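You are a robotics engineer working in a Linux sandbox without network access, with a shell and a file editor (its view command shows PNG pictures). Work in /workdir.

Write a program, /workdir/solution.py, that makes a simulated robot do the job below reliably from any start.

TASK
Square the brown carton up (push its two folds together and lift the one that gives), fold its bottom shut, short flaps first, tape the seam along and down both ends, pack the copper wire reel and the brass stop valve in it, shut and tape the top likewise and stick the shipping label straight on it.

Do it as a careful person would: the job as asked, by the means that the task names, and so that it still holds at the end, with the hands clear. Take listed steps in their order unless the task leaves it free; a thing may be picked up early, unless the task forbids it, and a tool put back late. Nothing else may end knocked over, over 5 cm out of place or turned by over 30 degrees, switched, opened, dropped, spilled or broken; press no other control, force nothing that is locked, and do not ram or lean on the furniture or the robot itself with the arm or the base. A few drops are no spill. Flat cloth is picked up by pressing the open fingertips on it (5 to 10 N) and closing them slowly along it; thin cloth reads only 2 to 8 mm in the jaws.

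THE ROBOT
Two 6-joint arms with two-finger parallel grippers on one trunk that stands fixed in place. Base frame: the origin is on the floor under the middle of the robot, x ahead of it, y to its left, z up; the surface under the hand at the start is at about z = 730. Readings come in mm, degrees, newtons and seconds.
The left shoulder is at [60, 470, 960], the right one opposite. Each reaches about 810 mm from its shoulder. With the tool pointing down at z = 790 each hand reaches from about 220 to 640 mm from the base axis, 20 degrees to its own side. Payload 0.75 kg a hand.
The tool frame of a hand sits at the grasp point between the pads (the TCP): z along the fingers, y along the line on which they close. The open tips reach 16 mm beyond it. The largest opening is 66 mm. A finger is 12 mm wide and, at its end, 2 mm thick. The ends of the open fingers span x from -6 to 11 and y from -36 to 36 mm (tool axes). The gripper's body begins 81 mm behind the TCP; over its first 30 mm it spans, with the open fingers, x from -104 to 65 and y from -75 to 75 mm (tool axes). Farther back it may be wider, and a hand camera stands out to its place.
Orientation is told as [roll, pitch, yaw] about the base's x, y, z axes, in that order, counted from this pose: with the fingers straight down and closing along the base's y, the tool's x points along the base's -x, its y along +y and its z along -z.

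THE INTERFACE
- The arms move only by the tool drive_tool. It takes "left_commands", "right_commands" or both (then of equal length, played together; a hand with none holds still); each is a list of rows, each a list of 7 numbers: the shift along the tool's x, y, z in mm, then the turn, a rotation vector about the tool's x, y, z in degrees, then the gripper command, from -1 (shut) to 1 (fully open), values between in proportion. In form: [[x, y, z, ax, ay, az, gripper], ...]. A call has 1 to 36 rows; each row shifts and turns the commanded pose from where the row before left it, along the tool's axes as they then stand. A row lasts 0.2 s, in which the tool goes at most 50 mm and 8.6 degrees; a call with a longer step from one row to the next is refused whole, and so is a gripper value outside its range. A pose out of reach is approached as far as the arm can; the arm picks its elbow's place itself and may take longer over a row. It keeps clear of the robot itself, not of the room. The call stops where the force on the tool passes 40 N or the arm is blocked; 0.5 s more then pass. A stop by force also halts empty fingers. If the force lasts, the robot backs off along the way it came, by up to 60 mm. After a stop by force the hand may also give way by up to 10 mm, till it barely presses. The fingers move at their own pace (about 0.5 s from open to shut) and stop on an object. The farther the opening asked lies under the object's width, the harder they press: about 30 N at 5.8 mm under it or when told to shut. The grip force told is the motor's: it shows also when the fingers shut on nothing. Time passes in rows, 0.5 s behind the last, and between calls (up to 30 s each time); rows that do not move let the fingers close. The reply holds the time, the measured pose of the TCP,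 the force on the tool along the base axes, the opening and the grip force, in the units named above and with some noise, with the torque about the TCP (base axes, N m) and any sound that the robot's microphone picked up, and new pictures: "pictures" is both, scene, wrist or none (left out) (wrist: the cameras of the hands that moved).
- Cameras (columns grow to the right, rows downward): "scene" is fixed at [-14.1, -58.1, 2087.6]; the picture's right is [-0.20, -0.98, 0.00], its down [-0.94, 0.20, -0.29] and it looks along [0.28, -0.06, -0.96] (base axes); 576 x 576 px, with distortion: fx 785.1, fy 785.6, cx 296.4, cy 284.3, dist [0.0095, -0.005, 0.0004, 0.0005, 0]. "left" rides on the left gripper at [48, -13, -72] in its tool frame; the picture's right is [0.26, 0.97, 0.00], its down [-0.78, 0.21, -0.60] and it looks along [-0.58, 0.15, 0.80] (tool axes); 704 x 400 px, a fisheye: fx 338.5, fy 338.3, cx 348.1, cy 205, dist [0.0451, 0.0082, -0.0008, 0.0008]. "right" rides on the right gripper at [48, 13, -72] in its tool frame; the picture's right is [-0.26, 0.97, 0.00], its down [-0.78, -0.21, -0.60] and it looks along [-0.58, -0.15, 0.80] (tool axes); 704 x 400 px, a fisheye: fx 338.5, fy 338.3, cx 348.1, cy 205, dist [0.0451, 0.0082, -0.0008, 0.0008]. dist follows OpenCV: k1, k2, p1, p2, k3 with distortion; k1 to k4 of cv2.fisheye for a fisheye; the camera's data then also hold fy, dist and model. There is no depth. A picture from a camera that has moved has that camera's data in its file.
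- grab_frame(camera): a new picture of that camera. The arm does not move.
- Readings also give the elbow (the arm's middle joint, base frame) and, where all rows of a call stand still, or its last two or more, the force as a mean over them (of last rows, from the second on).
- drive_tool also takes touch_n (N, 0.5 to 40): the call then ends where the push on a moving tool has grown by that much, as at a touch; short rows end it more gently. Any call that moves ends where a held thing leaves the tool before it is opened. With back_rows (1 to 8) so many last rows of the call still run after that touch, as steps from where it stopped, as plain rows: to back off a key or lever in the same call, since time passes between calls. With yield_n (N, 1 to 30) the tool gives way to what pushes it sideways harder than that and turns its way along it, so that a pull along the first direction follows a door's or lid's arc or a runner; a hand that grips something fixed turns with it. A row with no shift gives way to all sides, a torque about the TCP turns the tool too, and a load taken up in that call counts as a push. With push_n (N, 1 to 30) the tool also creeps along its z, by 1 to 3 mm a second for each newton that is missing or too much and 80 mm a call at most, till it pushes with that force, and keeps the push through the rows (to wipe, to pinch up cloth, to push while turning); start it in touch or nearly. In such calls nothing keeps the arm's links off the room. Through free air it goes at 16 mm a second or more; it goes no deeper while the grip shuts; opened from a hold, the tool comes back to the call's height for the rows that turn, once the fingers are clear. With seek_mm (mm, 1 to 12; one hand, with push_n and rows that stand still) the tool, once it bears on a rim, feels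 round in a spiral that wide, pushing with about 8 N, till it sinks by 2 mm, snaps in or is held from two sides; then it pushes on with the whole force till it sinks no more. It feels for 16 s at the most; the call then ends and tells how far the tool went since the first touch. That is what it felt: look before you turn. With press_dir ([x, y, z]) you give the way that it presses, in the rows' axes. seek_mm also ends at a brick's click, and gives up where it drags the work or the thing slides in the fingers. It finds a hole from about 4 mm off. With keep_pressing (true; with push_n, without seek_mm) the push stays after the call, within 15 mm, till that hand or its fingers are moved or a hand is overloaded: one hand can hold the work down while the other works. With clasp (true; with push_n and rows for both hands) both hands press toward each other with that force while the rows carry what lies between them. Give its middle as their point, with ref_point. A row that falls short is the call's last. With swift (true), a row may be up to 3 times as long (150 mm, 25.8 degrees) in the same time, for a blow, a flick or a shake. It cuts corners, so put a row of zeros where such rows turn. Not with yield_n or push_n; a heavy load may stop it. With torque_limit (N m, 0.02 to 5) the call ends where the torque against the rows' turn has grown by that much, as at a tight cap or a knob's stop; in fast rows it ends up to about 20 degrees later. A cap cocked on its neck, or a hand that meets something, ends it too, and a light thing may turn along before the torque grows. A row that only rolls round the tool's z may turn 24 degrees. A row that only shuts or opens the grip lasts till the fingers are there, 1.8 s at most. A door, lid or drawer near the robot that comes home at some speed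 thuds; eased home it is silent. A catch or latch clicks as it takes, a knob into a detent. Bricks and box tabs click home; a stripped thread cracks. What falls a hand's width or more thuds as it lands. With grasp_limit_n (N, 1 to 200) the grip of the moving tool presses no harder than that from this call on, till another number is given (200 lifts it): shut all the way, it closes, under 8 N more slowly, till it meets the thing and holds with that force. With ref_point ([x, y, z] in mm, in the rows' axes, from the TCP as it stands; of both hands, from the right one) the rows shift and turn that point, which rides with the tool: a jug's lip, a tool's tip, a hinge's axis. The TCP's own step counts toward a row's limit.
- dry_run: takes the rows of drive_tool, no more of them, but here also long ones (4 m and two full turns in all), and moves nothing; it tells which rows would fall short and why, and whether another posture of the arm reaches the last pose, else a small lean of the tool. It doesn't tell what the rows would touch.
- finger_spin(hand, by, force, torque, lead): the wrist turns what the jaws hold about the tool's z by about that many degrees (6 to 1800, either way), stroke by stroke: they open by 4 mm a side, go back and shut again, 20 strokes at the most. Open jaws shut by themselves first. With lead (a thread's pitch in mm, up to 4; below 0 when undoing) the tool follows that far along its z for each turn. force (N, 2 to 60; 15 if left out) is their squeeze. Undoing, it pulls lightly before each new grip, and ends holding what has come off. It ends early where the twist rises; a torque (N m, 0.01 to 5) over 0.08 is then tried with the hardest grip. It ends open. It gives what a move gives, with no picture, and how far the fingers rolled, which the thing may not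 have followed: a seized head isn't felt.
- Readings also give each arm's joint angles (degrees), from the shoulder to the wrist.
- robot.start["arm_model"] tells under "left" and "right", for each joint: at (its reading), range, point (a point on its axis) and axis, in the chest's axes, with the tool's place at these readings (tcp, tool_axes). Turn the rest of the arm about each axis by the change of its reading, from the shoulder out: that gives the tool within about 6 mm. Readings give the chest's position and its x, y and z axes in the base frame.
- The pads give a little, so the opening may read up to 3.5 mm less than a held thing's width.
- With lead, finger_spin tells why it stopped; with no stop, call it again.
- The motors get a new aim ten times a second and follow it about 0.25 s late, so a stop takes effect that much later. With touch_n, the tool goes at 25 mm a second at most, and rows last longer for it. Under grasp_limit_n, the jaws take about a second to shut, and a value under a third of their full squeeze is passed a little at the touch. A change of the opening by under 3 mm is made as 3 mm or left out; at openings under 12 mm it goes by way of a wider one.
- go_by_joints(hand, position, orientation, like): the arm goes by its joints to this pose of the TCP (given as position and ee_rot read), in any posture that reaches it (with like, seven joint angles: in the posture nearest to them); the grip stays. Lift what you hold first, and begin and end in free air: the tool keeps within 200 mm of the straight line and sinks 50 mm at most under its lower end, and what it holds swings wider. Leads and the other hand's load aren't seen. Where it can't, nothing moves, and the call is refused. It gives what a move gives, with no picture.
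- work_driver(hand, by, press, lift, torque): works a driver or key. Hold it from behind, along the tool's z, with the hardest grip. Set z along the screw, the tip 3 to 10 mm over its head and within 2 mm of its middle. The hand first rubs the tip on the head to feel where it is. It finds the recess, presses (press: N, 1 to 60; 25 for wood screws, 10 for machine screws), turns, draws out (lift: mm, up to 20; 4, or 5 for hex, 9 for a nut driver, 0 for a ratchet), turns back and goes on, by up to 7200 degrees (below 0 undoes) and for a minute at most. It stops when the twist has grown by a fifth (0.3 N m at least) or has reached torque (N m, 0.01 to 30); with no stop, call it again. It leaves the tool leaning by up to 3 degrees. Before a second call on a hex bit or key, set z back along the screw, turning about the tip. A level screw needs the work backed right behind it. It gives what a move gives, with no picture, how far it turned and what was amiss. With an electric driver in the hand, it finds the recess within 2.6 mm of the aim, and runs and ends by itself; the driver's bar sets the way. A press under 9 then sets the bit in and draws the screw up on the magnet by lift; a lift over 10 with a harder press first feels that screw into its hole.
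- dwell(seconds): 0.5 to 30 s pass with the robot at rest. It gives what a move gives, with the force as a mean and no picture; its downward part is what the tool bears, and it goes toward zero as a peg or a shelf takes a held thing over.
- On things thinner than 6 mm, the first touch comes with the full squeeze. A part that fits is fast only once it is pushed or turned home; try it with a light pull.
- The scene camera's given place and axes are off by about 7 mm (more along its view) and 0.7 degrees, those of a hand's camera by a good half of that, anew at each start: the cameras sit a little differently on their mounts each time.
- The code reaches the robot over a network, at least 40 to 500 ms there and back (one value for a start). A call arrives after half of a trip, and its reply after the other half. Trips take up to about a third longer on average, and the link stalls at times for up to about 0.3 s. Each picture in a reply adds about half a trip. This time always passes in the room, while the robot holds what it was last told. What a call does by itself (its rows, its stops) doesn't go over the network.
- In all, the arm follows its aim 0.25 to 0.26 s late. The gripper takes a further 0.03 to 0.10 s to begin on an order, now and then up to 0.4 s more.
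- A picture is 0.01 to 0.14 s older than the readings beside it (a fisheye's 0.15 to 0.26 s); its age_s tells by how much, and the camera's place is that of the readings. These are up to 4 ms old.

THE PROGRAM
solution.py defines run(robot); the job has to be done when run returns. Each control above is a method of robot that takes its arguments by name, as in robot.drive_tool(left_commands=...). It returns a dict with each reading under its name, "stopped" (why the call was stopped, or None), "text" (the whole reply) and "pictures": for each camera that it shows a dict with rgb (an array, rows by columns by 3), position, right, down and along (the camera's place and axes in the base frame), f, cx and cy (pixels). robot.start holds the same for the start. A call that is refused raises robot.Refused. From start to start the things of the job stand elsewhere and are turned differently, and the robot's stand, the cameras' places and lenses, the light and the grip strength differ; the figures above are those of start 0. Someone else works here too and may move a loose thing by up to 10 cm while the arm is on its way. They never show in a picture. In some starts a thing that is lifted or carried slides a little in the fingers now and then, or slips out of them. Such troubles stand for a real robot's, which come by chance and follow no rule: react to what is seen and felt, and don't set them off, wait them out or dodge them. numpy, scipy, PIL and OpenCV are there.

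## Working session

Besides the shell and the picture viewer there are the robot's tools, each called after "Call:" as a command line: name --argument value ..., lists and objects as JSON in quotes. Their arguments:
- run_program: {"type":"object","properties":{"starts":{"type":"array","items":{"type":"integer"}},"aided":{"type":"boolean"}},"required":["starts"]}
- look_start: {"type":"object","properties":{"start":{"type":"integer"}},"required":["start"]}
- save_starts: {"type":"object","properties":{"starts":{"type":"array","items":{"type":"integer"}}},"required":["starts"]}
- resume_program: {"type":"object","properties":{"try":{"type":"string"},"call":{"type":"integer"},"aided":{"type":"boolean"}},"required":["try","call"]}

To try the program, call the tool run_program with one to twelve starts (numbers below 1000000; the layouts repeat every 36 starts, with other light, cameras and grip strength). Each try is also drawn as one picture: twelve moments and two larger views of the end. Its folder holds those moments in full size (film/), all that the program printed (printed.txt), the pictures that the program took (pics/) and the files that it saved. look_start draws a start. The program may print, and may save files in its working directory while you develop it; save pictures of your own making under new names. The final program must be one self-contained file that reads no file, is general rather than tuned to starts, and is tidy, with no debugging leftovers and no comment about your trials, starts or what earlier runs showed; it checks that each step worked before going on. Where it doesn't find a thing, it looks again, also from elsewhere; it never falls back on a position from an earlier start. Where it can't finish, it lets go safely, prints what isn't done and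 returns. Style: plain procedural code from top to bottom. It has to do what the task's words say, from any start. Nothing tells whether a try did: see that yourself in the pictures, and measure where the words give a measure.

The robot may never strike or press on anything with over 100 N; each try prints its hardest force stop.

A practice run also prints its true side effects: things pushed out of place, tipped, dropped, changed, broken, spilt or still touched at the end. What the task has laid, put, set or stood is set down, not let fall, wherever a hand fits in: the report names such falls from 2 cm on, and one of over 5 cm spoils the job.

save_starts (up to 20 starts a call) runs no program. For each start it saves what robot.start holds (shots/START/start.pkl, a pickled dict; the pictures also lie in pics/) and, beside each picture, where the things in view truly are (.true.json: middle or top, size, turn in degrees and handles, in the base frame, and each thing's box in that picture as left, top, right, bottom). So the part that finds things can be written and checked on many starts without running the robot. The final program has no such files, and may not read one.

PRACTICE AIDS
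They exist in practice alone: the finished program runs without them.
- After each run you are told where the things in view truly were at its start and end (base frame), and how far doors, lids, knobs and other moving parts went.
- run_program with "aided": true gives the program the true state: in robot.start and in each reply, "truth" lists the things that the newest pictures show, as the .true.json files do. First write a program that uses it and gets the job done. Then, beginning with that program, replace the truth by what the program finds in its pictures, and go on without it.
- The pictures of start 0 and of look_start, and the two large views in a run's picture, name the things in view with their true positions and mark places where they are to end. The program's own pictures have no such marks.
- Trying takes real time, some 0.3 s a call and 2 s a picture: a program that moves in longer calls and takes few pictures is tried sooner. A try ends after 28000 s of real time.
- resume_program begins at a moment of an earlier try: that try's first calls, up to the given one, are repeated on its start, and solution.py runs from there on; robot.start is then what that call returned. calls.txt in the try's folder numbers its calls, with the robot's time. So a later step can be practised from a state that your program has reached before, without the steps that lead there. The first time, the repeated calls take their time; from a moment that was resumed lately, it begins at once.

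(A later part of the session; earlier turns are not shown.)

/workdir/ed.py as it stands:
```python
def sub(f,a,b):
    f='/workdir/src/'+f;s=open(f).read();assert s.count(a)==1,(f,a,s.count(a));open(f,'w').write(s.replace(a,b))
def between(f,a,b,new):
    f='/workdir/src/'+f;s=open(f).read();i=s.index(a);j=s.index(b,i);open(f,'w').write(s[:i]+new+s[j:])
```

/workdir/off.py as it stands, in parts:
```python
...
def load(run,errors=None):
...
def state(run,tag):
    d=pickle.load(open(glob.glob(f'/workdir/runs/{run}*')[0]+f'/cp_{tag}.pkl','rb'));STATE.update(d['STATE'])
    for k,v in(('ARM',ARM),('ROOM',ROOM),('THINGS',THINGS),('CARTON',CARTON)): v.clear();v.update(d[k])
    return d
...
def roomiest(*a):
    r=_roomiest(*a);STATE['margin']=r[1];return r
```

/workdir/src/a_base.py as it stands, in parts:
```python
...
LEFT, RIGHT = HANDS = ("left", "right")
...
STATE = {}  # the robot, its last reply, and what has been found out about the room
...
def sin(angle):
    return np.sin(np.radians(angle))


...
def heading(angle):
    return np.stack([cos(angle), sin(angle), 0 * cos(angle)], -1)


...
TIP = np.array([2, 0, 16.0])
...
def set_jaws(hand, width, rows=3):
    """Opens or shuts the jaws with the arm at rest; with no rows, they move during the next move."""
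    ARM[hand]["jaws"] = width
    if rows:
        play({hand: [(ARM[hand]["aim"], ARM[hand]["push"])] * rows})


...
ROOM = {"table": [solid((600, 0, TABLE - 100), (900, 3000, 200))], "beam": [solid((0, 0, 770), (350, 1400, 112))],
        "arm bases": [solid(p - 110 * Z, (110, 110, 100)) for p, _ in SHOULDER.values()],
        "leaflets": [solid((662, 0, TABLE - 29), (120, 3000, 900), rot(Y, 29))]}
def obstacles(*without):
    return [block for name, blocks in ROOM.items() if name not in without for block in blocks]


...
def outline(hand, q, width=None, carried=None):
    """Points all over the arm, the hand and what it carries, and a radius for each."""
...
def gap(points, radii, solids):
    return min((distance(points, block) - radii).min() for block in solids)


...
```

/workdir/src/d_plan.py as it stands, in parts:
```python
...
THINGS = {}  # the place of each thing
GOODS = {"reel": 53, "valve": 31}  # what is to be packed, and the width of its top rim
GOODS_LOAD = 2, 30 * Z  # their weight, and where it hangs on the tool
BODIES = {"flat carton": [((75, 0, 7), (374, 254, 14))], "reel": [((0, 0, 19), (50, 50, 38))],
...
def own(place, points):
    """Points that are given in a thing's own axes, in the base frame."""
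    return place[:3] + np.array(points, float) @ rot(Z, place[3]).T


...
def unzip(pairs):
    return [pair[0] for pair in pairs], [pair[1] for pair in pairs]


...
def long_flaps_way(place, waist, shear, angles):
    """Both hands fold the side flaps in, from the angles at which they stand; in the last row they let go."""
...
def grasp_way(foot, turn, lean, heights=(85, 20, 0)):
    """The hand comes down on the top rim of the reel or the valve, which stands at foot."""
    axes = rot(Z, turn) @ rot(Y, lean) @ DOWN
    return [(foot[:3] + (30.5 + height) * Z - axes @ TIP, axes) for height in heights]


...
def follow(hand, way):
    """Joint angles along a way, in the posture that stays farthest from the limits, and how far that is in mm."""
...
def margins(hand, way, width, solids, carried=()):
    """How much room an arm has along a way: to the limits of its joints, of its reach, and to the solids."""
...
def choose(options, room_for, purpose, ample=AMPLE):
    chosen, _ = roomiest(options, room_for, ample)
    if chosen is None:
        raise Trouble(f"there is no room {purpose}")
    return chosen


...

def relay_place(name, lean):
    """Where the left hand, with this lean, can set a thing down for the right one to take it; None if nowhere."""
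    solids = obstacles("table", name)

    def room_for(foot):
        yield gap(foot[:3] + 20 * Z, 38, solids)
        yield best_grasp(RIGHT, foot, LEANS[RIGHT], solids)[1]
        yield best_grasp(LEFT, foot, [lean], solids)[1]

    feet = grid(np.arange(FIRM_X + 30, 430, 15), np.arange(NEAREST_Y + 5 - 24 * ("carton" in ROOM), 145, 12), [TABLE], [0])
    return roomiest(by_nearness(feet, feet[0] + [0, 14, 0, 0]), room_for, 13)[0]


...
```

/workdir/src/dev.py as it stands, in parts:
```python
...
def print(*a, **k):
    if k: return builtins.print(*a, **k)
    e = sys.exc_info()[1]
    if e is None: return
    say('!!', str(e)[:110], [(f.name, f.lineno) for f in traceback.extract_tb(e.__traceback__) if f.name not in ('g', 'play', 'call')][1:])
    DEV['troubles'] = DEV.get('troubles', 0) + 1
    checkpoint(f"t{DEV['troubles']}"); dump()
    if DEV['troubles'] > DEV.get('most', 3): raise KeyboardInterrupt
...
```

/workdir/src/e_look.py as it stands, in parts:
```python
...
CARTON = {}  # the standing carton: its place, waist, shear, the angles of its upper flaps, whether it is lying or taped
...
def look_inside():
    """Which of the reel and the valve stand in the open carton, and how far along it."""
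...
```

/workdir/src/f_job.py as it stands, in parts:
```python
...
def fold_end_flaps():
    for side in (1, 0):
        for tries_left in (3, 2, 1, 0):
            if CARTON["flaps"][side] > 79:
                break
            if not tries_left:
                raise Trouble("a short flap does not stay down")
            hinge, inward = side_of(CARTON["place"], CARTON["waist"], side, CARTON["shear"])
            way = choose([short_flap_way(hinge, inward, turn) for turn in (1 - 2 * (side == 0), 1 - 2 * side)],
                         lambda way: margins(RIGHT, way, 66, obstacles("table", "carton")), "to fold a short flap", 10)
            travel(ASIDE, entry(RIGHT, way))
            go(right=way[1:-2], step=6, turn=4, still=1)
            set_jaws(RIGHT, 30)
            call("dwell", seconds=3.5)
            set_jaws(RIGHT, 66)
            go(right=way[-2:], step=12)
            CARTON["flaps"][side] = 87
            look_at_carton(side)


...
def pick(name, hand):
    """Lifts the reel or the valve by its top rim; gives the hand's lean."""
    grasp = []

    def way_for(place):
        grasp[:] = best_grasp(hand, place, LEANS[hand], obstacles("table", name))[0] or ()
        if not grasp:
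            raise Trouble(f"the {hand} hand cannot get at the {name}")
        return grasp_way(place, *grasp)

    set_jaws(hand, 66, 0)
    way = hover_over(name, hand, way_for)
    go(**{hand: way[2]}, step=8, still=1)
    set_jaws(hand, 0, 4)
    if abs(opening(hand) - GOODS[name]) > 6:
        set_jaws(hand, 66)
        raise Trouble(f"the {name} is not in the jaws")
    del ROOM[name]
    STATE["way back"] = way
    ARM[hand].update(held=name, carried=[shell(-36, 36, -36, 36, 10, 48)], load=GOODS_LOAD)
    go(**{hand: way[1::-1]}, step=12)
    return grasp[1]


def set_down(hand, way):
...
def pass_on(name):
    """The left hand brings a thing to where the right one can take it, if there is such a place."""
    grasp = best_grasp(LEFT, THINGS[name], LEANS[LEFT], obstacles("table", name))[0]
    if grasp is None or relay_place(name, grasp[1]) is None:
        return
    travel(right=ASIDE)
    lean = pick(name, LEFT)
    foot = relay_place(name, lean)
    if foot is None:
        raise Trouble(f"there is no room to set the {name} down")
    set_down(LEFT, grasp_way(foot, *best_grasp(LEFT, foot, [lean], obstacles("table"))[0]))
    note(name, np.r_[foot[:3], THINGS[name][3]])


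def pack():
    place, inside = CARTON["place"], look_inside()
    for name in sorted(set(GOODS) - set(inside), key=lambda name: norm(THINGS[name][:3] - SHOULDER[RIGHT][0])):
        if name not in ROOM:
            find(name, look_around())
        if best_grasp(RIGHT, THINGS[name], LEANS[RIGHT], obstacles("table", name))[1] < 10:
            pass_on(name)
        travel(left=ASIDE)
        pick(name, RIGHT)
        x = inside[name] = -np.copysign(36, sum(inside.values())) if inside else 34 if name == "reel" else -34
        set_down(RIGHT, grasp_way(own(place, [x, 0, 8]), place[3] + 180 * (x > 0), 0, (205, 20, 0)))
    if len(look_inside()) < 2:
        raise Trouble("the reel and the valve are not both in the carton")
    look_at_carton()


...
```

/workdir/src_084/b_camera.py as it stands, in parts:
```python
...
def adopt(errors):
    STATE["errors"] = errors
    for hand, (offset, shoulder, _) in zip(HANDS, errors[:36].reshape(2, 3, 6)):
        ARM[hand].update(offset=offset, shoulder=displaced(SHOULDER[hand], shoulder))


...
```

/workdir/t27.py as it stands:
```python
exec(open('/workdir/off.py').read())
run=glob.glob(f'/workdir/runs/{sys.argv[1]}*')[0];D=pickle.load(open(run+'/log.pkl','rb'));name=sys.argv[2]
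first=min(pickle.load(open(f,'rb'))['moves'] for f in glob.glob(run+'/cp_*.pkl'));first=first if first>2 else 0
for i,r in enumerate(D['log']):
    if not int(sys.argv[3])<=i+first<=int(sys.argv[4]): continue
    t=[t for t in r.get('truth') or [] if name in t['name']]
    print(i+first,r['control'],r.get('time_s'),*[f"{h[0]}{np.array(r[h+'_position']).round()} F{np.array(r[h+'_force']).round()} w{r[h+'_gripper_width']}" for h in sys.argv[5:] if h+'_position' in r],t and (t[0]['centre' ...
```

```bash
cd /workdir; export OMP_NUM_THREADS=1 OPENBLAS_NUM_THREADS=1; cat > t29.py <<'E'
exec(open('/workdir/off.py').read())
d=state('090','8');adopt(STATE['errors'])
print(CARTON)
D=pickle.load(open('runs/090_start3/log.pkl','rb'));first=d0=min(pickle.load(open(f,'rb'))['moves'] for f in glob.glob('runs/090_start3/cp_*.pkl'))
for n in (332,333,334,335,371,372):
    r=D['log'][n-first]
    if 'left_position' in r: print(n,r['left_joint angles'],r['left_ee_rot'],r['left_position'],r['right_joint angles'])
    print('   aim',r['arm'][LEFT]['aim'],r['arm'][RIGHT]['aim'])
ways=unzip(long_flaps_way(CARTON['place'],CARTON['waist'],0,CARTON['flaps'][2:]))
for h,w in zip(HANDS,ways):
    run,sl=follow(h,w);print(h,sl)
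    for q,p in zip(run,w): print(q,p[0]+p[1]@TIP,{k:round(gap(*outline(h,q,0,[]),v)) for k,v in ROOM.items() if gap(*outline(h,q,0,[]),v)<40})
E
python3 t29.py; grep -n "^33[345] " runs/090_start3/calls.txt | cut -c1-300
```

```text
{'place': array([ 398. , -120.2,  730. ,   -0.3]), 'waist': 52.5, 'shear': 0, 'flaps': array([ 82.,  87., -26., -28.]), 'lying': False, 'taped': False}
   aim [52.3 34.4 54.1 21.1 77.8 15.6] [ 41.5  -2.  104.3   8.2  67.5  -7.6]
333 [42.8, 31.3, 0.0, 115.1, 113.6, 52.5, -143.1] [-12.6, -70.2, -79.9] [323.1, 28.3, 869.3] [1.2, 24.7, 0.0, 133.8, 84.4, 75.9, -158.7]
   aim [  42.    31.3  114.5  116.6   53.2 -148.4] [   1.5   24.1  133.8   85.6   74.5 -157.1]
334 [50.4, 34.5, 0.0, 93.2, 88.2, 31.8, -107.8] [-4.9, -57.7, -83.2] [353.9, -50.7, 883.1] [18.5, 15.2, 0.0, 128.4, 86.9, 54.1, -138.5]
   aim [  54.3   42.6   87.3   97.2   30.9 -118.6] [  26.8   24.2  126.2   97.2   50.9 -145.8]
335 [50.1, 34.5, 0.0, 93.2, 88.5, 31.8, -108.4] [-4.4, -57.8, -83.2] [357.3, -49.4, 883.9] [18.5, 15.2, 0.0, 128.4, 86.9, 54.1, -138.5]
   aim [  54.3   42.6   87.3   97.2   30.9 -118.6] [  26.8   24.2  126.2   97.2   50.9 -145.8]
371 [46.7, 27.3, 0.0, 104.1, 89.8, 36.1, -113.8] [-5.6, -57.4, -84.3] [342.2, -1.2, 893.8] [9.0, 13.3, 0.0, 128.3, 75.1, 63.3, -136.9]
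   aim [  45.8   27.   103.8   92.8   36.7 -119.1] [   9.3   13.   127.7   75.9   61.9 -135.1]
372 [49.2, 36.7, 0.0, 89.2, 86.4, 31.6, -105.2] [-4.7, -58.2, -81.6] [376.0, -55.4, 884.1] [16.4, 17.8, 0.0, 124.5, 84.6, 56.0, -137.5]
   aim [  53.4   44.4   83.6   94.1   30.7 -114.9] [  24.5   25.8  122.6   92.8   52.4 -143.1]
left 60
[  42.    31.3  114.5  116.6   53.2 -148.4] [338.8  15.8 868.9] {'carton': 32}
[  44.8   31.4  110.3  116.6   49.8 -144.6] [338.6 -10.2 881.6] {'carton': 3}
[  48.2   29.2  103.8  102.6   38.4 -127.6] [338.5 -32.2 890. ] {'carton': 2}
[  50.9   30.8   97.2   91.7   33.4 -114.6] [338.4 -55.5 889.6] {'carton': 1}
[  52.6   34.4   92.8   91.4   32.1 -113. ] [338.3 -76.8 880.1] {'carton': 2}
[  53.8   38.3   89.3   92.9   31.2 -113.9] [338.2 -92.6 862.9] {'carton': 1}
[  54.3   42.6   87.3   97.2   30.9 -118.6] [ 338.1 -100.8  835. ] {'carton': -1}
[  54.3   42.6   87.3   97.2   30.9 -118.6] [ 338.1 -100.8  835. ] {'carton': -1}
[  54.4   34.8   86.3   82.3   30.9 -101.2] [ 338.1 -100.8  905. ] {'carton': 13}
right 60
[   1.5   24.1  133.8   85.6   74.5 -157.1] [ 351.3 -256.8  866.8] {'carton': 32}
[   6.6   21.5  133.6   89.3   72.6 -154.1] [ 351.4 -231.2  880.5] {'carton': 3}
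[  13.1   14.3  132.1   86.4   62.2 -142.8] [ 351.5 -209.2  889.7] {'carton': 2}
[  19.    12.5  129.7   84.5   55.1 -135.4] [ 351.7 -185.5  889.9] {'carton': 2}
[  22.8   15.   128.2   88.1   52.8 -136.6] [ 351.8 -163.7  880.6] {'carton': 4}
[  25.4   18.8  127.    92.3   51.3 -139.8] [ 351.9 -147.4  863.3] {'carton': 0}
[  26.8   24.2  126.2   97.2   50.9 -145.8] [ 351.9 -138.9  835. ] {'carton': -2}
[  26.8   24.2  126.2   97.2   50.9 -145.8] [ 351.9 -138.9  835. ] {'carton': -2}
[  26.8   12.5  125.2   86.7   50.5 -129.3] [ 351.9 -138.9  905. ] {'carton': 13}
333:333 956.1 s drive_tool
334:334 961.2 s drive_tool
335:335 962.2 s go_by_joints
```

View /workdir/runs/090_start3/film.png

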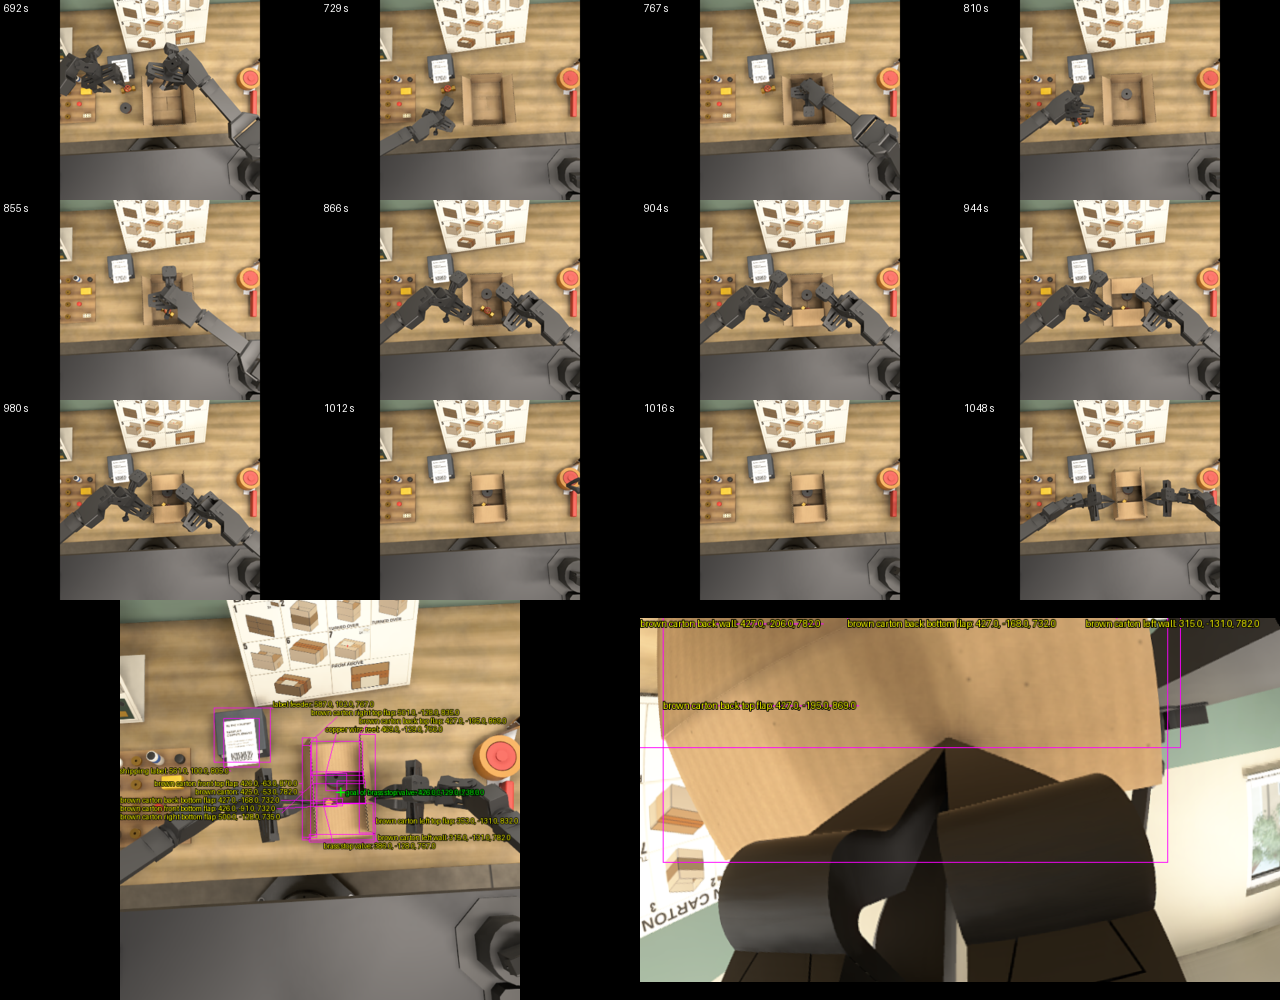

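```bash
cd /workdir; for f in runs/0[6-9]*/say.txt; do grep -E "seen True .* fl \[ ?(7|8)[0-9]\. +(7|8)[0-9]\." $f | sed -E "s/.*fl (\[[^]]*\]).*true sh *(-?[0-9]+) (\[[^]]*\]) (z[0-9]+).*/$(basename $(dirname $f)) \1 \3 \4/" | uniq; done; python3 t27.py 090 "right top flap" 310 332 right | cut -c1-150; python3 - <<'E'
import pickle,glob
D=pickle.load(open('/workdir/runs/090_start3/log.pkl','rb'));first=min(pickle.load(open(f,'rb'))['moves'] for f in glob.glob('/workdir/runs/090_start3/cp_*.pkl'))
for n in range(310,333):
    r=D['log'][n-first]
    print(n,r['control'],r.get('right_gripper_width'),[(t['name'][13:],t.get('now')) for t in r.get('truth') or [] if t['name'].endswith(('left top flap','right top flap'))],[(t['centre'],t['tilt']) for t in r.get('truth') or [] if 'reel' in t['name'] or 'valve' in t['name']])
print([t for t in D['log'][332-first]['truth'] if 'right top flap' in t['name']])
E
```

```text
069_start1 [ 89.  85. -25. -28.] [ 88.  84. -25. -28.] z52
074_start0 [89. 85.  0.  0.] [90. 84. -1.  0.] z126
074_start3 [89. 86.  0.  0.] [87. 84. -1.  0.] z126
090_start3 [ 82.  87. -26. -28.] [ 81.  86. -25. -28.] z52
090_start3 [82. 87.  1.  4.] [81. 86.  3.  4.] z52
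310 grab_frame None [('left top flap', 0.0), ('right top flap', 1.3)] [([441.0, -121.0, 756.0], 0), ([355.0, -119.0, 758.0], 12)]
311 drive_tool 65.8 [('left top flap', 0.0), ('right top flap', 1.3)] [([441.0, -121.0, 756.0], 0), ([355.0, -119.0, 758.0], 12)]
312 drive_tool 65.8 [('left top flap', 130.2), ('right top flap', 1.2)] [([441.0, -121.0, 756.0], 0), ([355.0, -119.0, 758.0], 12)]
313 drive_tool 30.5 [('left top flap', 144.2), ('right top flap', 1.2)] [([435.0, -122.0, 756.0], 0), ([349.0, -119.0, 758.0], 0)]
314 go_by_joints 30.5 [('left top flap', 144.4), ('right top flap', 1.2)] [([436.0, -122.0, 756.0], 0), ([349.0, -119.0, 758.0], 0)]
315 go_by_joints 29.7 [('left top flap', 144.5), ('right top flap', 1.2)] [([436.0, -122.0, 756.0], 0), ([349.0, -119.0, 758.0], 0)]
316 dwell 29.7 [('left top flap', 144.3), ('right top flap', 1.2)] [([436.0, -122.0, 756.0], 0), ([349.0, -119.0, 758.0], 0)]
317 drive_tool 65.8 [('left top flap', 131.3), ('right top flap', 1.2)] [([436.0, -122.0, 756.0], 0), ([353.0, -120.0, 757.0], 12)]
318 drive_tool 65.8 [('left top flap', 86.0), ('right top flap', 1.2)] [([436.0, -122.0, 756.0], 0), ([353.0, -120.0, 757.0], 11)]
319 drive_tool 65.8 [('left top flap', 86.0), ('right top flap', 1.2)] [([436.0, -122.0, 756.0], 0), ([353.0, -120.0, 757.0], 11)]
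320 grab_frame None [('left top flap', 86.0), ('right top flap', 1.2)] [([436.0, -122.0, 756.0], 0), ([353.0, -120.0, 757.0], 11)]
321 grab_frame None [('left top flap', 86.0), ('right top flap', 1.2)] [([436.0, -122.0, 756.0], 0), ([353.0, -120.0, 757.0], 11)]
322 grab_frame None [('left top flap', 86.0), ('right top flap', 1.2)] [([436.0, -122.0, 756.0], 0), ([353.0, -120.0, 757.0], 11)]
323 drive_tool 65.8 [('right top flap', 1.2), ('left top flap', 86.0)] [([436.0, -122.0, 756.0], 0), ([353.0, -120.0, 757.0], 11)]
324 drive_tool 65.8 [('right top flap', 128.6), ('left top flap', 85.9)] [([435.0, -122.0, 756.0], 0), ([352.0, -120.0, 757.0], 11)]
325 drive_tool 43.4 [('right top flap', 134.5), ('left top flap', 85.9)] [([437.0, -122.0, 756.0], 0), ([353.0, -120.0, 757.0], 10)]
326 dwell 43.4 [('right top flap', 134.5), ('left top flap', 85.9)] [([437.0, -122.0, 756.0], 0), ([353.0, -120.0, 757.0], 10)]
327 drive_tool 66.1 [('right top flap', 130.0), ('left top flap', 85.9)] [([437.0, -122.0, 756.0], 0), ([353.0, -120.0, 757.0], 10)]
328 drive_tool 66.1 [('right top flap', 80.9), ('left top flap', 85.9)] [([437.0, -122.0, 756.0], 0), ([354.0, -120.0, 757.0], 10)]
329 drive_tool 66.1 [('left top flap', 85.9), ('right top flap', 80.9)] [([437.0, -122.0, 756.0], 0), ([354.0, -120.0, 757.0], 10)]
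330 grab_frame None [('left top flap', 85.9), ('right top flap', 80.9)] [([437.0, -122.0, 756.0], 0), ([354.0, -120.0, 757.0], 10)]
331 grab_frame None [('left top flap', 85.9), ('right top flap', 80.9)] [([437.0, -122.0, 756.0], 0), ([354.0, -120.0, 757.0], 10)]
332 grab_frame None [('left top flap', 85.9), ('right top flap', 80.9)] [([437.0, -122.0, 756.0], 0), ([354.0, -120.0, 757.0], 10)]
[{'name': 'brown carton right top flap', 'centre': [468.0, -122.0, 835.0], 'handles': [[439.0, -122.0, 840.0]], 'moves': 'turns', 'axis': [-0.01, -1.0, 0.0], 'pivot': [506.0, -122.0, 829.0], 'now': 80.9, 'shut_open': [90.0, 0.0]}]Traceback (most recent call last):
  File "/workdir/t27.py", line 7, in <module>
    print(i+first,r['control'],r.get('time_s'),*[f"{h[0]}{np.array(r[h+'_position']).round()} F{np.array(r[h+'_force']).round()} w{r[h+'_gripper_width']}" for h in sys.argv[5:] if h+'_position' in r],t and (t[0]['centre'],t[0]['yaw'],t[0]['tilt']),r.get('heard') or '',r.get('stopped') or '')
                                                                                                                                                                                                                              ~~~~^^^^^^^
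KeyError: 'yaw'
```

```bash
cd /workdir; export OMP_NUM_THREADS=1 OPENBLAS_NUM_THREADS=1
cat > t30.py <<'E'
exec(open('/workdir/off.py').read())
d=state('090','6');adopt(STATE['errors'])
print(CARTON)
def packing(x,turns,leans,w):
    place=CARTON['place']
    options=[(l,t,y) for l in leans for t in turns for y in (0,8,-8,16,-16,24,-24)]
    f=lambda o:margins(RIGHT,grasp_way(own(place,[x,o[2],6]),place[3]+o[1],o[0],(205,60,30,0)),w,ROOM['carton'])
    return roomiest(options,f,9)
for lean in (0,-10,-20,-30):
    t=time.time()
    print(lean,'reel',packing(21,(0,180,30,-30,150,210,90,-90),[lean],66))
    for a in range(0,180,20):
        r=packing(-33,[90-a+h+o for o in (0,15,-15,30,-30) for h in (0,180)],[lean],47)
        print('   ',a,r[0],round(r[1]),end=';')
    print(time.time()-t)
E
python3 t30.py
```

```text
{'place': array([ 400. , -119.7,  730. ,    0.4]), 'waist': 52.5, 'shear': 0, 'flaps': array([  0.,  -2., -26., -28.]), 'lying': False, 'taped': False}
0 reel ((0, 180, 0), np.float64(8.762144849053382))
    0 (0, 270, -16) 1;    20 (0, 40, -8) 5;    40 (0, 35, 0) 7;    60 (0, 0, 0) 9;    80 (0, -5, 0) 7;    100 (0, 5, 0) 7;    120 (0, 0, 0) 9;    140 (0, -35, 0) 8;    160 (0, -40, 8) 4;6.159887075424194
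-10 reel ((-10, 180, 0), np.float64(6.418604777718286))
    0 (-10, 240, 0) 7;    20 (-10, 235, -8) 3;    40 (-10, 245, 0) 4;    60 (-10, 240, 0) 7;    80 (-10, -20, -8) 2;    100 (-10, -25, -8) 4;    120 (-10, -30, -8) 4;    140 (-10, 130, 24) 2;    160 (-10, 125, 8) 3;6.415846109390259
-20 reel ((-20, 90, 24), np.float64(8.880000728378185))
    0 (-20, 240, -16) 9;    20 (-20, 250, -24) 8;    40 (-20, 245, -16) 9;    60 (-20, 240, -16) 9;    80 (-20, 205, -16) 4;    100 (-20, 140, 24) 8;    120 (-20, 135, 24) 9;    140 (-20, 130, 24) 9;    160 (-20, 125, 24) 9;3.7938740253448486
-30 reel ((-30, -30, -24), np.float64(0.9727771688616582))
    0 (-30, 240, -24) 2;    20 (-30, 265, -24) 1;    40 (-30, 260, -24) 0;    60 (-30, 240, -24) 2;    80 (-30, 205, -24) 3;    100 (-30, 155, 24) 2;    120 (-30, 135, 16) 2;    140 None 0;    160 (-30, 125, 24) 2;3.377800941467285
```

```bash
cd /workdir; export OMP_NUM_THREADS=1 OPENBLAS_NUM_THREADS=1; cat ed.py; python3 - <<'E'
from ed import *
sub('d_plan.py','''def relay_place(name, lean):''','''def packing_way(name, x, turn, lean):
    """Into the carton at x, for a thing that was taken with this turn and lean. The valve goes crosswise."""
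    def way_for(new_turn, new_lean, y):
        foot = own(place, [x, y, 6]) + 25 * sin(new_lean - lean) * heading(new_turn)
        return grasp_way(foot, new_turn, new_lean, (205, 60, 25, 0))

    place = CARTON["place"]
    crosswise = turn + place[3] + 90 - THINGS[name][3] if name == "valve" else place[3]
    turns = [crosswise + half + off for off in (0, 15, -15, 30, -30, *[60, -60, 90] * (name == "reel")) for half in (0, 180)]
    ways = [way_for(new_turn, new_lean, y) for new_lean in sorted((0, -10, -20), key=lambda angle: abs(angle - lean))
            for new_turn in turns for y in (0, 8, -8, 16, -16, 24, -24)]
    return choose(ways, lambda way: margins(RIGHT, way, min(GOODS[name] + 16, 66), obstacles("table")), f"to pack the {name}", 7)


def relay_place(name, lean):''')
sub('d_plan.py','''GOODS_LOAD =''','''PACKED = {"reel": 21, "valve": -33}  # where they go along the seam: out of the end flaps' swing
GOODS_LOAD =''')
sub('f_job.py','''    return grasp[1]
''','''    return grasp
''')
sub('f_job.py','''gives the hand's lean."""''','''gives the hand's turn and lean."""''')
sub('f_job.py','''    lean = pick(name, LEFT)
''','''    _, lean = pick(name, LEFT)
''')
between('f_job.py','''        pick(name, RIGHT)
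''','''    if len(look_inside()) < 2:''','''        x = inside[name] = PACKED[name] * (-1 if sum(inside.values()) * PACKED[name] > 0 else 1)
        set_down(RIGHT, packing_way(name, x, *pick(name, RIGHT)))
''')
sub('f_job.py','''    place, inside = CARTON["place"], look_inside()
''','''    inside = look_inside()
''')
sub('f_job.py','''            set_jaws(RIGHT, 30)
''','''            set_jaws(RIGHT, 27)
''')
E
grep -n "def pack" -A18 src/f_job.py; grep -n "CARTON = {}" src/*.py; cat mk.py; cat last.sh
```

```text
def sub(f,a,b):
    f='/workdir/src/'+f;s=open(f).read();assert s.count(a)==1,(f,a,s.count(a));open(f,'w').write(s.replace(a,b))
def between(f,a,b,new):
    f='/workdir/src/'+f;s=open(f).read();i=s.index(a);j=s.index(b,i);open(f,'w').write(s[:i]+new+s[j:])
352:def pack():
353-    inside = look_inside()
354-    for name in sorted(set(GOODS) - set(inside), key=lambda name: norm(THINGS[name][:3] - SHOULDER[RIGHT][0])):
355-        if name not in ROOM:
356-            find(name, look_around())
357-        if best_grasp(RIGHT, THINGS[name], LEANS[RIGHT], obstacles("table", name))[1] < 10:
358-            pass_on(name)
359-        travel(left=ASIDE)
360-        x = inside[name] = PACKED[name] * (-1 if sum(inside.values()) * PACKED[name] > 0 else 1)
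361-        set_down(RIGHT, packing_way(name, x, *pick(name, RIGHT)))
362-    if len(look_inside()) < 2:
363-        raise Trouble("the reel and the valve are not both in the carton")
364-    look_at_carton()
365-
366-
367-def peel_label():
368-    shift_carton()
369-    set_jaws(LEFT, 66, 0)
370-    travel(right=ASIDE)
src/e_look.py:10:CARTON = {}  # the standing carton: its place, waist, shear, the angles of its upper flaps, whether it is lying or taped
"""mk.py [RUN TAG] [key=value ...] [extra.py ...] -> solution.py (dev build)"""
import sys,glob,base64,zlib,pickle
a=sys.argv[1:];s=''.join(open(f).read() for f in sorted(glob.glob('/workdir/src/[a-z]_*.py')))+open('/workdir/src/dev.py').read()
if a and a[0][:3].isdigit():
    run=glob.glob(f'/workdir/runs/{a[0]}*')[0];b=open(f'{run}/cp_{a[1]}.pkl','rb').read();a=a[2:]
    s+=f"DEV['resume'] = {base64.b64encode(zlib.compress(b))!r}\n";print('resume',run[9:],'call',pickle.loads(b)['moves'])
for x in a: s+=f"DEV[{x.split('=')[0]!r}] = {x.split('=')[1]}\n" if '=' in x else open(x).read()
compile(s,'solution.py','exec');open('/workdir/solution.py','w').write(s)
R=$(ls -d runs/* | tail -1); echo $R; cat $R/say.txt | grep -v "^   #[0-9]* t[0-9.]*  snap$" | cut -c1-${1:-230}
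```

```bash
cd /workdir; python3 mk.py 090 6 most=1
```

```text
resume runs/090_start3 call 246
```

Call:
resume_program --try "090_start3" --call 246 --aided true

```text
start 3: the program ran to its end; ended at 1809 s after 423 calls; force stops 0; side effects: none; picture: runs/091_start3/film.png
truly, at the start (base frame, mm): brown carton middle [389.0, -171.0, 732.0], turned -86.0 degrees; copper wire reel middle [346.0, 140.0, 749.0], turned 105.0 degrees; brown carton inside top [344.0, -174.0, 808.0], turned -86.0 degrees; brass stop valve middle [481.0, 74.0, 750.0], turned -79.0 degrees; shipping label middle [561.0, 100.0, 805.0], turned -86.0 degrees; brown carton left wall middle [386.0, -135.0, 738.0], turned to 2.0 degrees (shut 90.0, open 0.0); brown carton left top flap middle [471.0, -130.0, 738.0], turned to 0.0 degrees (shut 90.0, open 0.0); brown carton front top flap middle [477.0, -165.0, 732.0], turned to 0.0 degrees (shut 90.0, open 0.0); brown carton back wall middle [399.0, -320.0, 741.0], turned to 178.0 degrees (shut 90.0, open 0.0); brown carton left bottom flap middle [302.0, -141.0, 738.0], turned to 0.0 degrees (shut 90.0, open 0.0); brown carton front bottom flap middle [300.0, -176.0, 732.0], turned to 0.0 degrees (shut 90.0, open 0.0); brown carton back top flap middle [487.0, -314.0, 741.0], turned to 0.0 degrees (shut 90.0, open 0.0); terminal block middle [357.0, 283.0, 748.0], turned -90.0 degrees; terminal cover middle [481.0, 286.0, 751.0], turned -90.0 degrees; brown carton back bottom flap middle [310.0, -326.0, 741.0], turned to 0.0 degrees (shut 90.0, open 0.0); shaft cap middle [419.0, 325.0, 746.0], turned -90.0 degrees
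truly, at the end (base frame, mm): brown carton middle [384.0, -78.0, 782.0], turned 8.0 degrees; shipping label middle [561.0, 100.0, 805.0], turned -86.0 degrees; label feeder middle [587.0, 102.0, 767.0], turned -86.0 degrees; terminal cover middle [481.0, 286.0, 751.0], turned -90.0 degrees; speed knob middle [543.0, 270.0, 748.0], turned -90.0 degrees; brown carton front top flap middle [389.0, -115.0, 833.0], turned to 90.6 degrees (shut 90.0, open 0.0); brown carton right top flap middle [466.0, -144.0, 826.0], turned to 94.1 degrees (shut 90.0, open 0.0); terminal block middle [357.0, 283.0, 748.0], turned -90.0 degrees; brown carton right wall middle [504.0, -139.0, 782.0], turned to 90.1 degrees (shut 90.0, open 0.0); capacitor middle [543.0, 325.0, 766.0], turned -90.0 degrees; shaft cap middle [419.0, 325.0, 746.0], turned -90.0 degrees; motor parts board middle [450.0, 352.0, 735.0], turned -90.0 degrees; brown carton back top flap middle [398.0, -192.0, 833.0], turned to 90.4 degrees (shut 90.0, open 0.0); brown carton left top flap middle [320.0, -164.0, 827.0], turned to 93.8 degrees (shut 90.0, open 0.0); thumb nut middle [481.0, 380.0, 747.0], turned 90.0 degrees; thumb nut middle [419.0, 380.0, 747.0], turned 90.0 degrees
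truly, parts that move: brown carton left wall turns from 90 (shut) to 0 (open) degrees: 2 at the start, 2 to 90.1 on the way, 90.1 at the end; brown carton left top flap turns from 90 (shut) to 0 (open) degrees: 0 at the start, 0 to 148.8 on the way, 93.8 at the end; brown carton front top flap turns from 90 (shut) to 0 (open) degrees: 0 at the start, -25.3 to 90.8 on the way, 90.6 at the end; brown carton back wall turns from 90 (shut) to 0 (open) degrees: 178 at the start, 89.9 to 178 on the way, 89.9 at the end; brown carton left bottom flap turns from 90 (shut) to 0 (open) degrees: 0 at the start, 0 to 90 on the way, 89.7 at the end; brown carton front bottom flap turns from 90 (shut) to 0 (open) degrees: 0 at the start, 0 to 90.3 on the way, 90 at the end; brown carton back top flap turns from 90 (shut) to 0 (open) degrees: 0 at the start, -28.3 to 91.3 on the way, 90.4 at the end; brown carton back bottom flap turns from 90 (shut) to 0 (open) degrees: 0 at the start, 0 to 90.2 on the way, 90 at the end
```

```bash
cd /workdir; ./last.sh 200
```

```text
runs/091_start3
== 6 call 246 t692.1
   look_inside #248 {} [np.float64(0.15), np.float64(0.14)] true [([383.0, 87.0, 749.0], 0), ([481.0, 74.0, 750.0], 0)]
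   relay_place #248 [315. 103.   0.] m12
   spot reel [385.  89.  14.] err [2.1, 2.2, -82.6] sc 0.68
   spot reel [386.  89.  11.] err [2.7, 2.2, -86.2] sc 0.68
   pick #257 w 52.6 65.5
   relay_place #257 [315. 103.   0.] m12
   set_down #262 w 65.8 65.5
   spot reel [316. 103.  -4.] err [0.6, 0.0, 85.4] sc 0.72
   spot reel [314. 103.  -1.] err [-0.6, 0.0, 87.8] sc 0.58
   pick #271 w 65.8 53.2
   set_down #276 w 65.8 66.1
   relay_place #276 [315. 103.   0.] m12
   spot valve [483.  74. 103.] err [2.0, 0.1, 1.7] sc 0.85
   spot valve [484.  74. 103.] err [2.6, 0.1, 1.7] sc 0.93
   pick #285 w 31.1 66.1
   relay_place #285 [315. 103.   0.] m12
   set_down #290 w 47.3 66.1
   spot valve [312. 102.  95.] err [2.2, -0.1, -6.3] sc 0.73
   spot valve [312. 102. 103.] err [1.6, -0.1, 1.7] sc 0.89
   pick #299 w 47.3 31.1
   set_down #304 w 47.3 47.3
   look_inside #306 {'reel': 21, 'valve': -31} [np.float64(0.67), np.float64(0.67)] true [([418.0, -107.0, 755.0], 5), ([365.0, -137.0, 756.0], 4)]
   seen True [399.3, -119.7] yaw 0.3 sh 0 fl [  0.  -2. -26. -28.] sc 0.40 err [2.8, 1.3, 0.3] true sh -0 [  1.   0. -25. -28.] z52
== 7 call 310 t867.9
   seen True [397.6, -119.3] yaw -0.1 sh 0 fl [  0.  87. -26. -28.] sc 0.48 err [3.1, 1.7, -0.1] true sh -0 [  1.  88. -25. -28.] z52
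   #323 t923.9 stopped in row 3 (right hand): the held thing left the tool; the commanded pose is now the measured one 
   seen True [391.4, -121.4] yaw -1.2 sh 0 fl [ 90.  87. -26. -28.] sc 0.48 err [3.4, 1.6, -0.2] true sh -0 [ 89.  88. -25. -28.] z52
== 8 call 332 t940.6
   seen True [394.3, -125.9] yaw 0.3 sh 0 fl [90. 90. 90. 90.] sc 0.34 err [5.3, 0.6, 1.3] true sh 0 [103. 103.  91.  91.] z52
   spot gun [ 467. -545.   -8.] err [9.3, 2.4, -0.0] sc 0.51
   spot gun False  sc 0.50
   spot gun [ 468. -544.   -8.] err [9.6, 2.8, -0.0] sc 0.54
   spot gun [ 468. -545.   -7.] err [9.6, 2.4, 0.6] sc 0.51
   take_gun #356 w 0.0 21.8
   press_on_wall #368 T-0.79 w25.8 snaprip
   #381 t1080.1  snap, rip
   press_on_wall #381 T0.94 w27.2 rip, rip, rip, riprip, rip, rip, ripsnap, rip
   #382 t1082.9  rip, snap, rip
   lay_strip #386 w 0.0 24.4
   put_gun_back #391 w 0.0 42.8
   seen True [394.0, -128.6] yaw 0.9 sh 0 fl [90. 90. 90. 90.] sc 0.31 err [4.5, 0.9, 0.9] true sh 0 [95. 95. 91. 90.] z52
   tape_shown #399 [ 2. 51. 59. 56. 54. 45. 44. 42. 39. 37. 33. 31. 37. 43. 48. 53. 59. 71. 72. 69.  0. 72. 73.]
   seen True [395.2, -134.0] yaw 2.3 sh 0 fl [90. 90. 90. 90.] sc 0.30 err [4.2, 1.0, 0.3] true sh -1 [95. 95. 91. 91.] z52
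   spot gun False  sc 0.50
   spot gun [ 487. -544.   -8.] err [9.9, 3.4, 0.3] sc 0.51
   spot gun [ 487. -544.   -8.] err [9.5, 3.1, 0.3] sc 0.55
   spot gun [ 487. -544.   -8.] err [9.9, 3.4, 0.1] sc 0.53
   take_gun #422 w 0.0 21.8
   press_on_wall #434 T-0.79 w25.8 snaprip
   #447 t1262.0  snap, rip
   press_on_wall #448 T1.01 w28.0 rip, rip, rip, riprip, rip, rip, ripsnap, rip
   #449 t1266.2  rip, snap, rip
   lay_strip #453 w 0.0 24.6
   put_gun_back #458 w 0.0 42.8
   seen True [395.7, -136.0] yaw 2.5 sh 0 fl [90. 90. 90. 90.] sc 0.31 err [4.7, 1.0, 0.5] true sh 0 [95. 94. 91. 90.] z52
   tape_shown #466 [ 0. 51. 56. 56. 50. 46. 43. 40. 36. 35. 33. 27. 21. 31. 38. 47. 56. 74. 72. 72.  0. 72. 72.]
!! the tape is not all along the seam and down both ends [('tape_seam', 1718)]
== t1 call 466 t1319.8
   seen True [395.7, -136.4] yaw 2.7 sh 0 fl [90. 90. 90. 90.] sc 0.30 err [4.7, 0.6, 0.7] true sh 0 [95. 94. 91. 90.] z52
   spot label [564. 102. -86.] err [3.0, 1.5, 0.4] sc 0.84
   spot gun [ 506. -542.   -9.] err [8.1, 2.8, -0.8] sc 0.63
   seen True [398.6, -142.9] yaw 4.8 sh 0 fl [90. 90. 90. 90.] sc 0.28 err [6.6, 0.1, 0.8] true sh -0 [95. 95. 91. 91.] z52
   spot gun [ 508. -542.   -9.] err [9.5, 3.5, -0.7] sc 0.51
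   spot gun False  sc 0.48
   spot gun False  sc 0.44
   spot gun [ 508. -542.   -9.] err [9.5, 3.5, -0.5] sc 0.51
   spot gun [ 508. -542.   -8.] err [9.8, 3.2, 0.3] sc 0.52
   take_gun #528 w 0.0 21.8
   press_on_wall #542 T-0.92 w27.7 snaprip
   press_on_wall #554 T0.94 w26.9 rip, rip, rip, riprip, rip, rip, rip
   #555 t1529.0  snap, rip
   lay_strip #558 w 0.0 24.9
   put_gun_back #563 w 0.0 42.8
   seen True [396.8, -144.6] yaw 5.0 sh 0 fl [90. 90. 90. 90.] sc 0.30 err [4.3, 0.9, -0.0] true sh -0 [94. 94. 91. 90.] z52
   tape_shown #575 [-0. 45. 56. 54. 51. 43. 41. 38. 36. 33. 27. 25. 21. 22. 38. 36. 44. 68. 66. 67.  0. 72. 74.]
   seen True [398.3, -150.2] yaw 7.0 sh 0 fl [90. 90. 90. 90.] sc 0.29 err [5.3, 0.3, 1.0] true sh -0 [94. 94. 91. 91.] z52
   spot gun [ 530. -540.   -9.] err [9.2, 3.2, 0.3] sc 0.52
   spot gun [ 530. -540.   -9.] err [9.2, 3.2, 0.0] sc 0.56
   spot gun [ 531. -540.   -9.] err [9.5, 2.9, 0.5] sc 0.51
   take_gun #596 w 0.0 21.8
   press_on_wall #608 T-0.80 w25.8 snaprip
   press_on_wall #621 T0.90 w26.9 rip, rip, rip, riprip, rip, rip, ripripriprip
   #622 t1710.0  rip, snap, rip
   lay_strip #626 w 0.0 24.4
   put_gun_back #632 w 0.0 42.8
   seen True [397.8, -152.7] yaw 7.5 sh 0 fl [90. 90. 90. 90.] sc 0.28 err [4.3, 1.3, -0.5] true sh -1 [94. 94. 91. 90.] z52
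   tape_shown #644 [42. 47. 54. 52. 46. 40. 36. 36. 31. 30. 27. 26. 21. 38. 36. 36. 41. 69. 65. 65. 80. 75. 75.]
== 9 call 644 t1769.0
   spot label [564. 100. -86.] err [2.7, -0.2, -0.2] sc 0.74
   spot label False  sc 0.34
   spot label [565.  99. -86.] err [3.7, -0.5, 0.1] sc 0.73
   spot label False  sc 0.37
   spot label [564.  99. -86.] err [3.4, -0.5, -0.2] sc 0.74
   spot label False  sc 0.38
   spot label [565.  99. -86.] err [3.7, -0.5, 0.1] sc 0.73
   spot label False  sc 0.37
!! the label is not where it was [('peel_label', 1811), ('hover_over', 1625)]
== t2 call 669 t1808.9
ERR KeyboardInterrupt() [('accomplish', 1898), ('print', 2013)]
== err call 669 t1808.9
```

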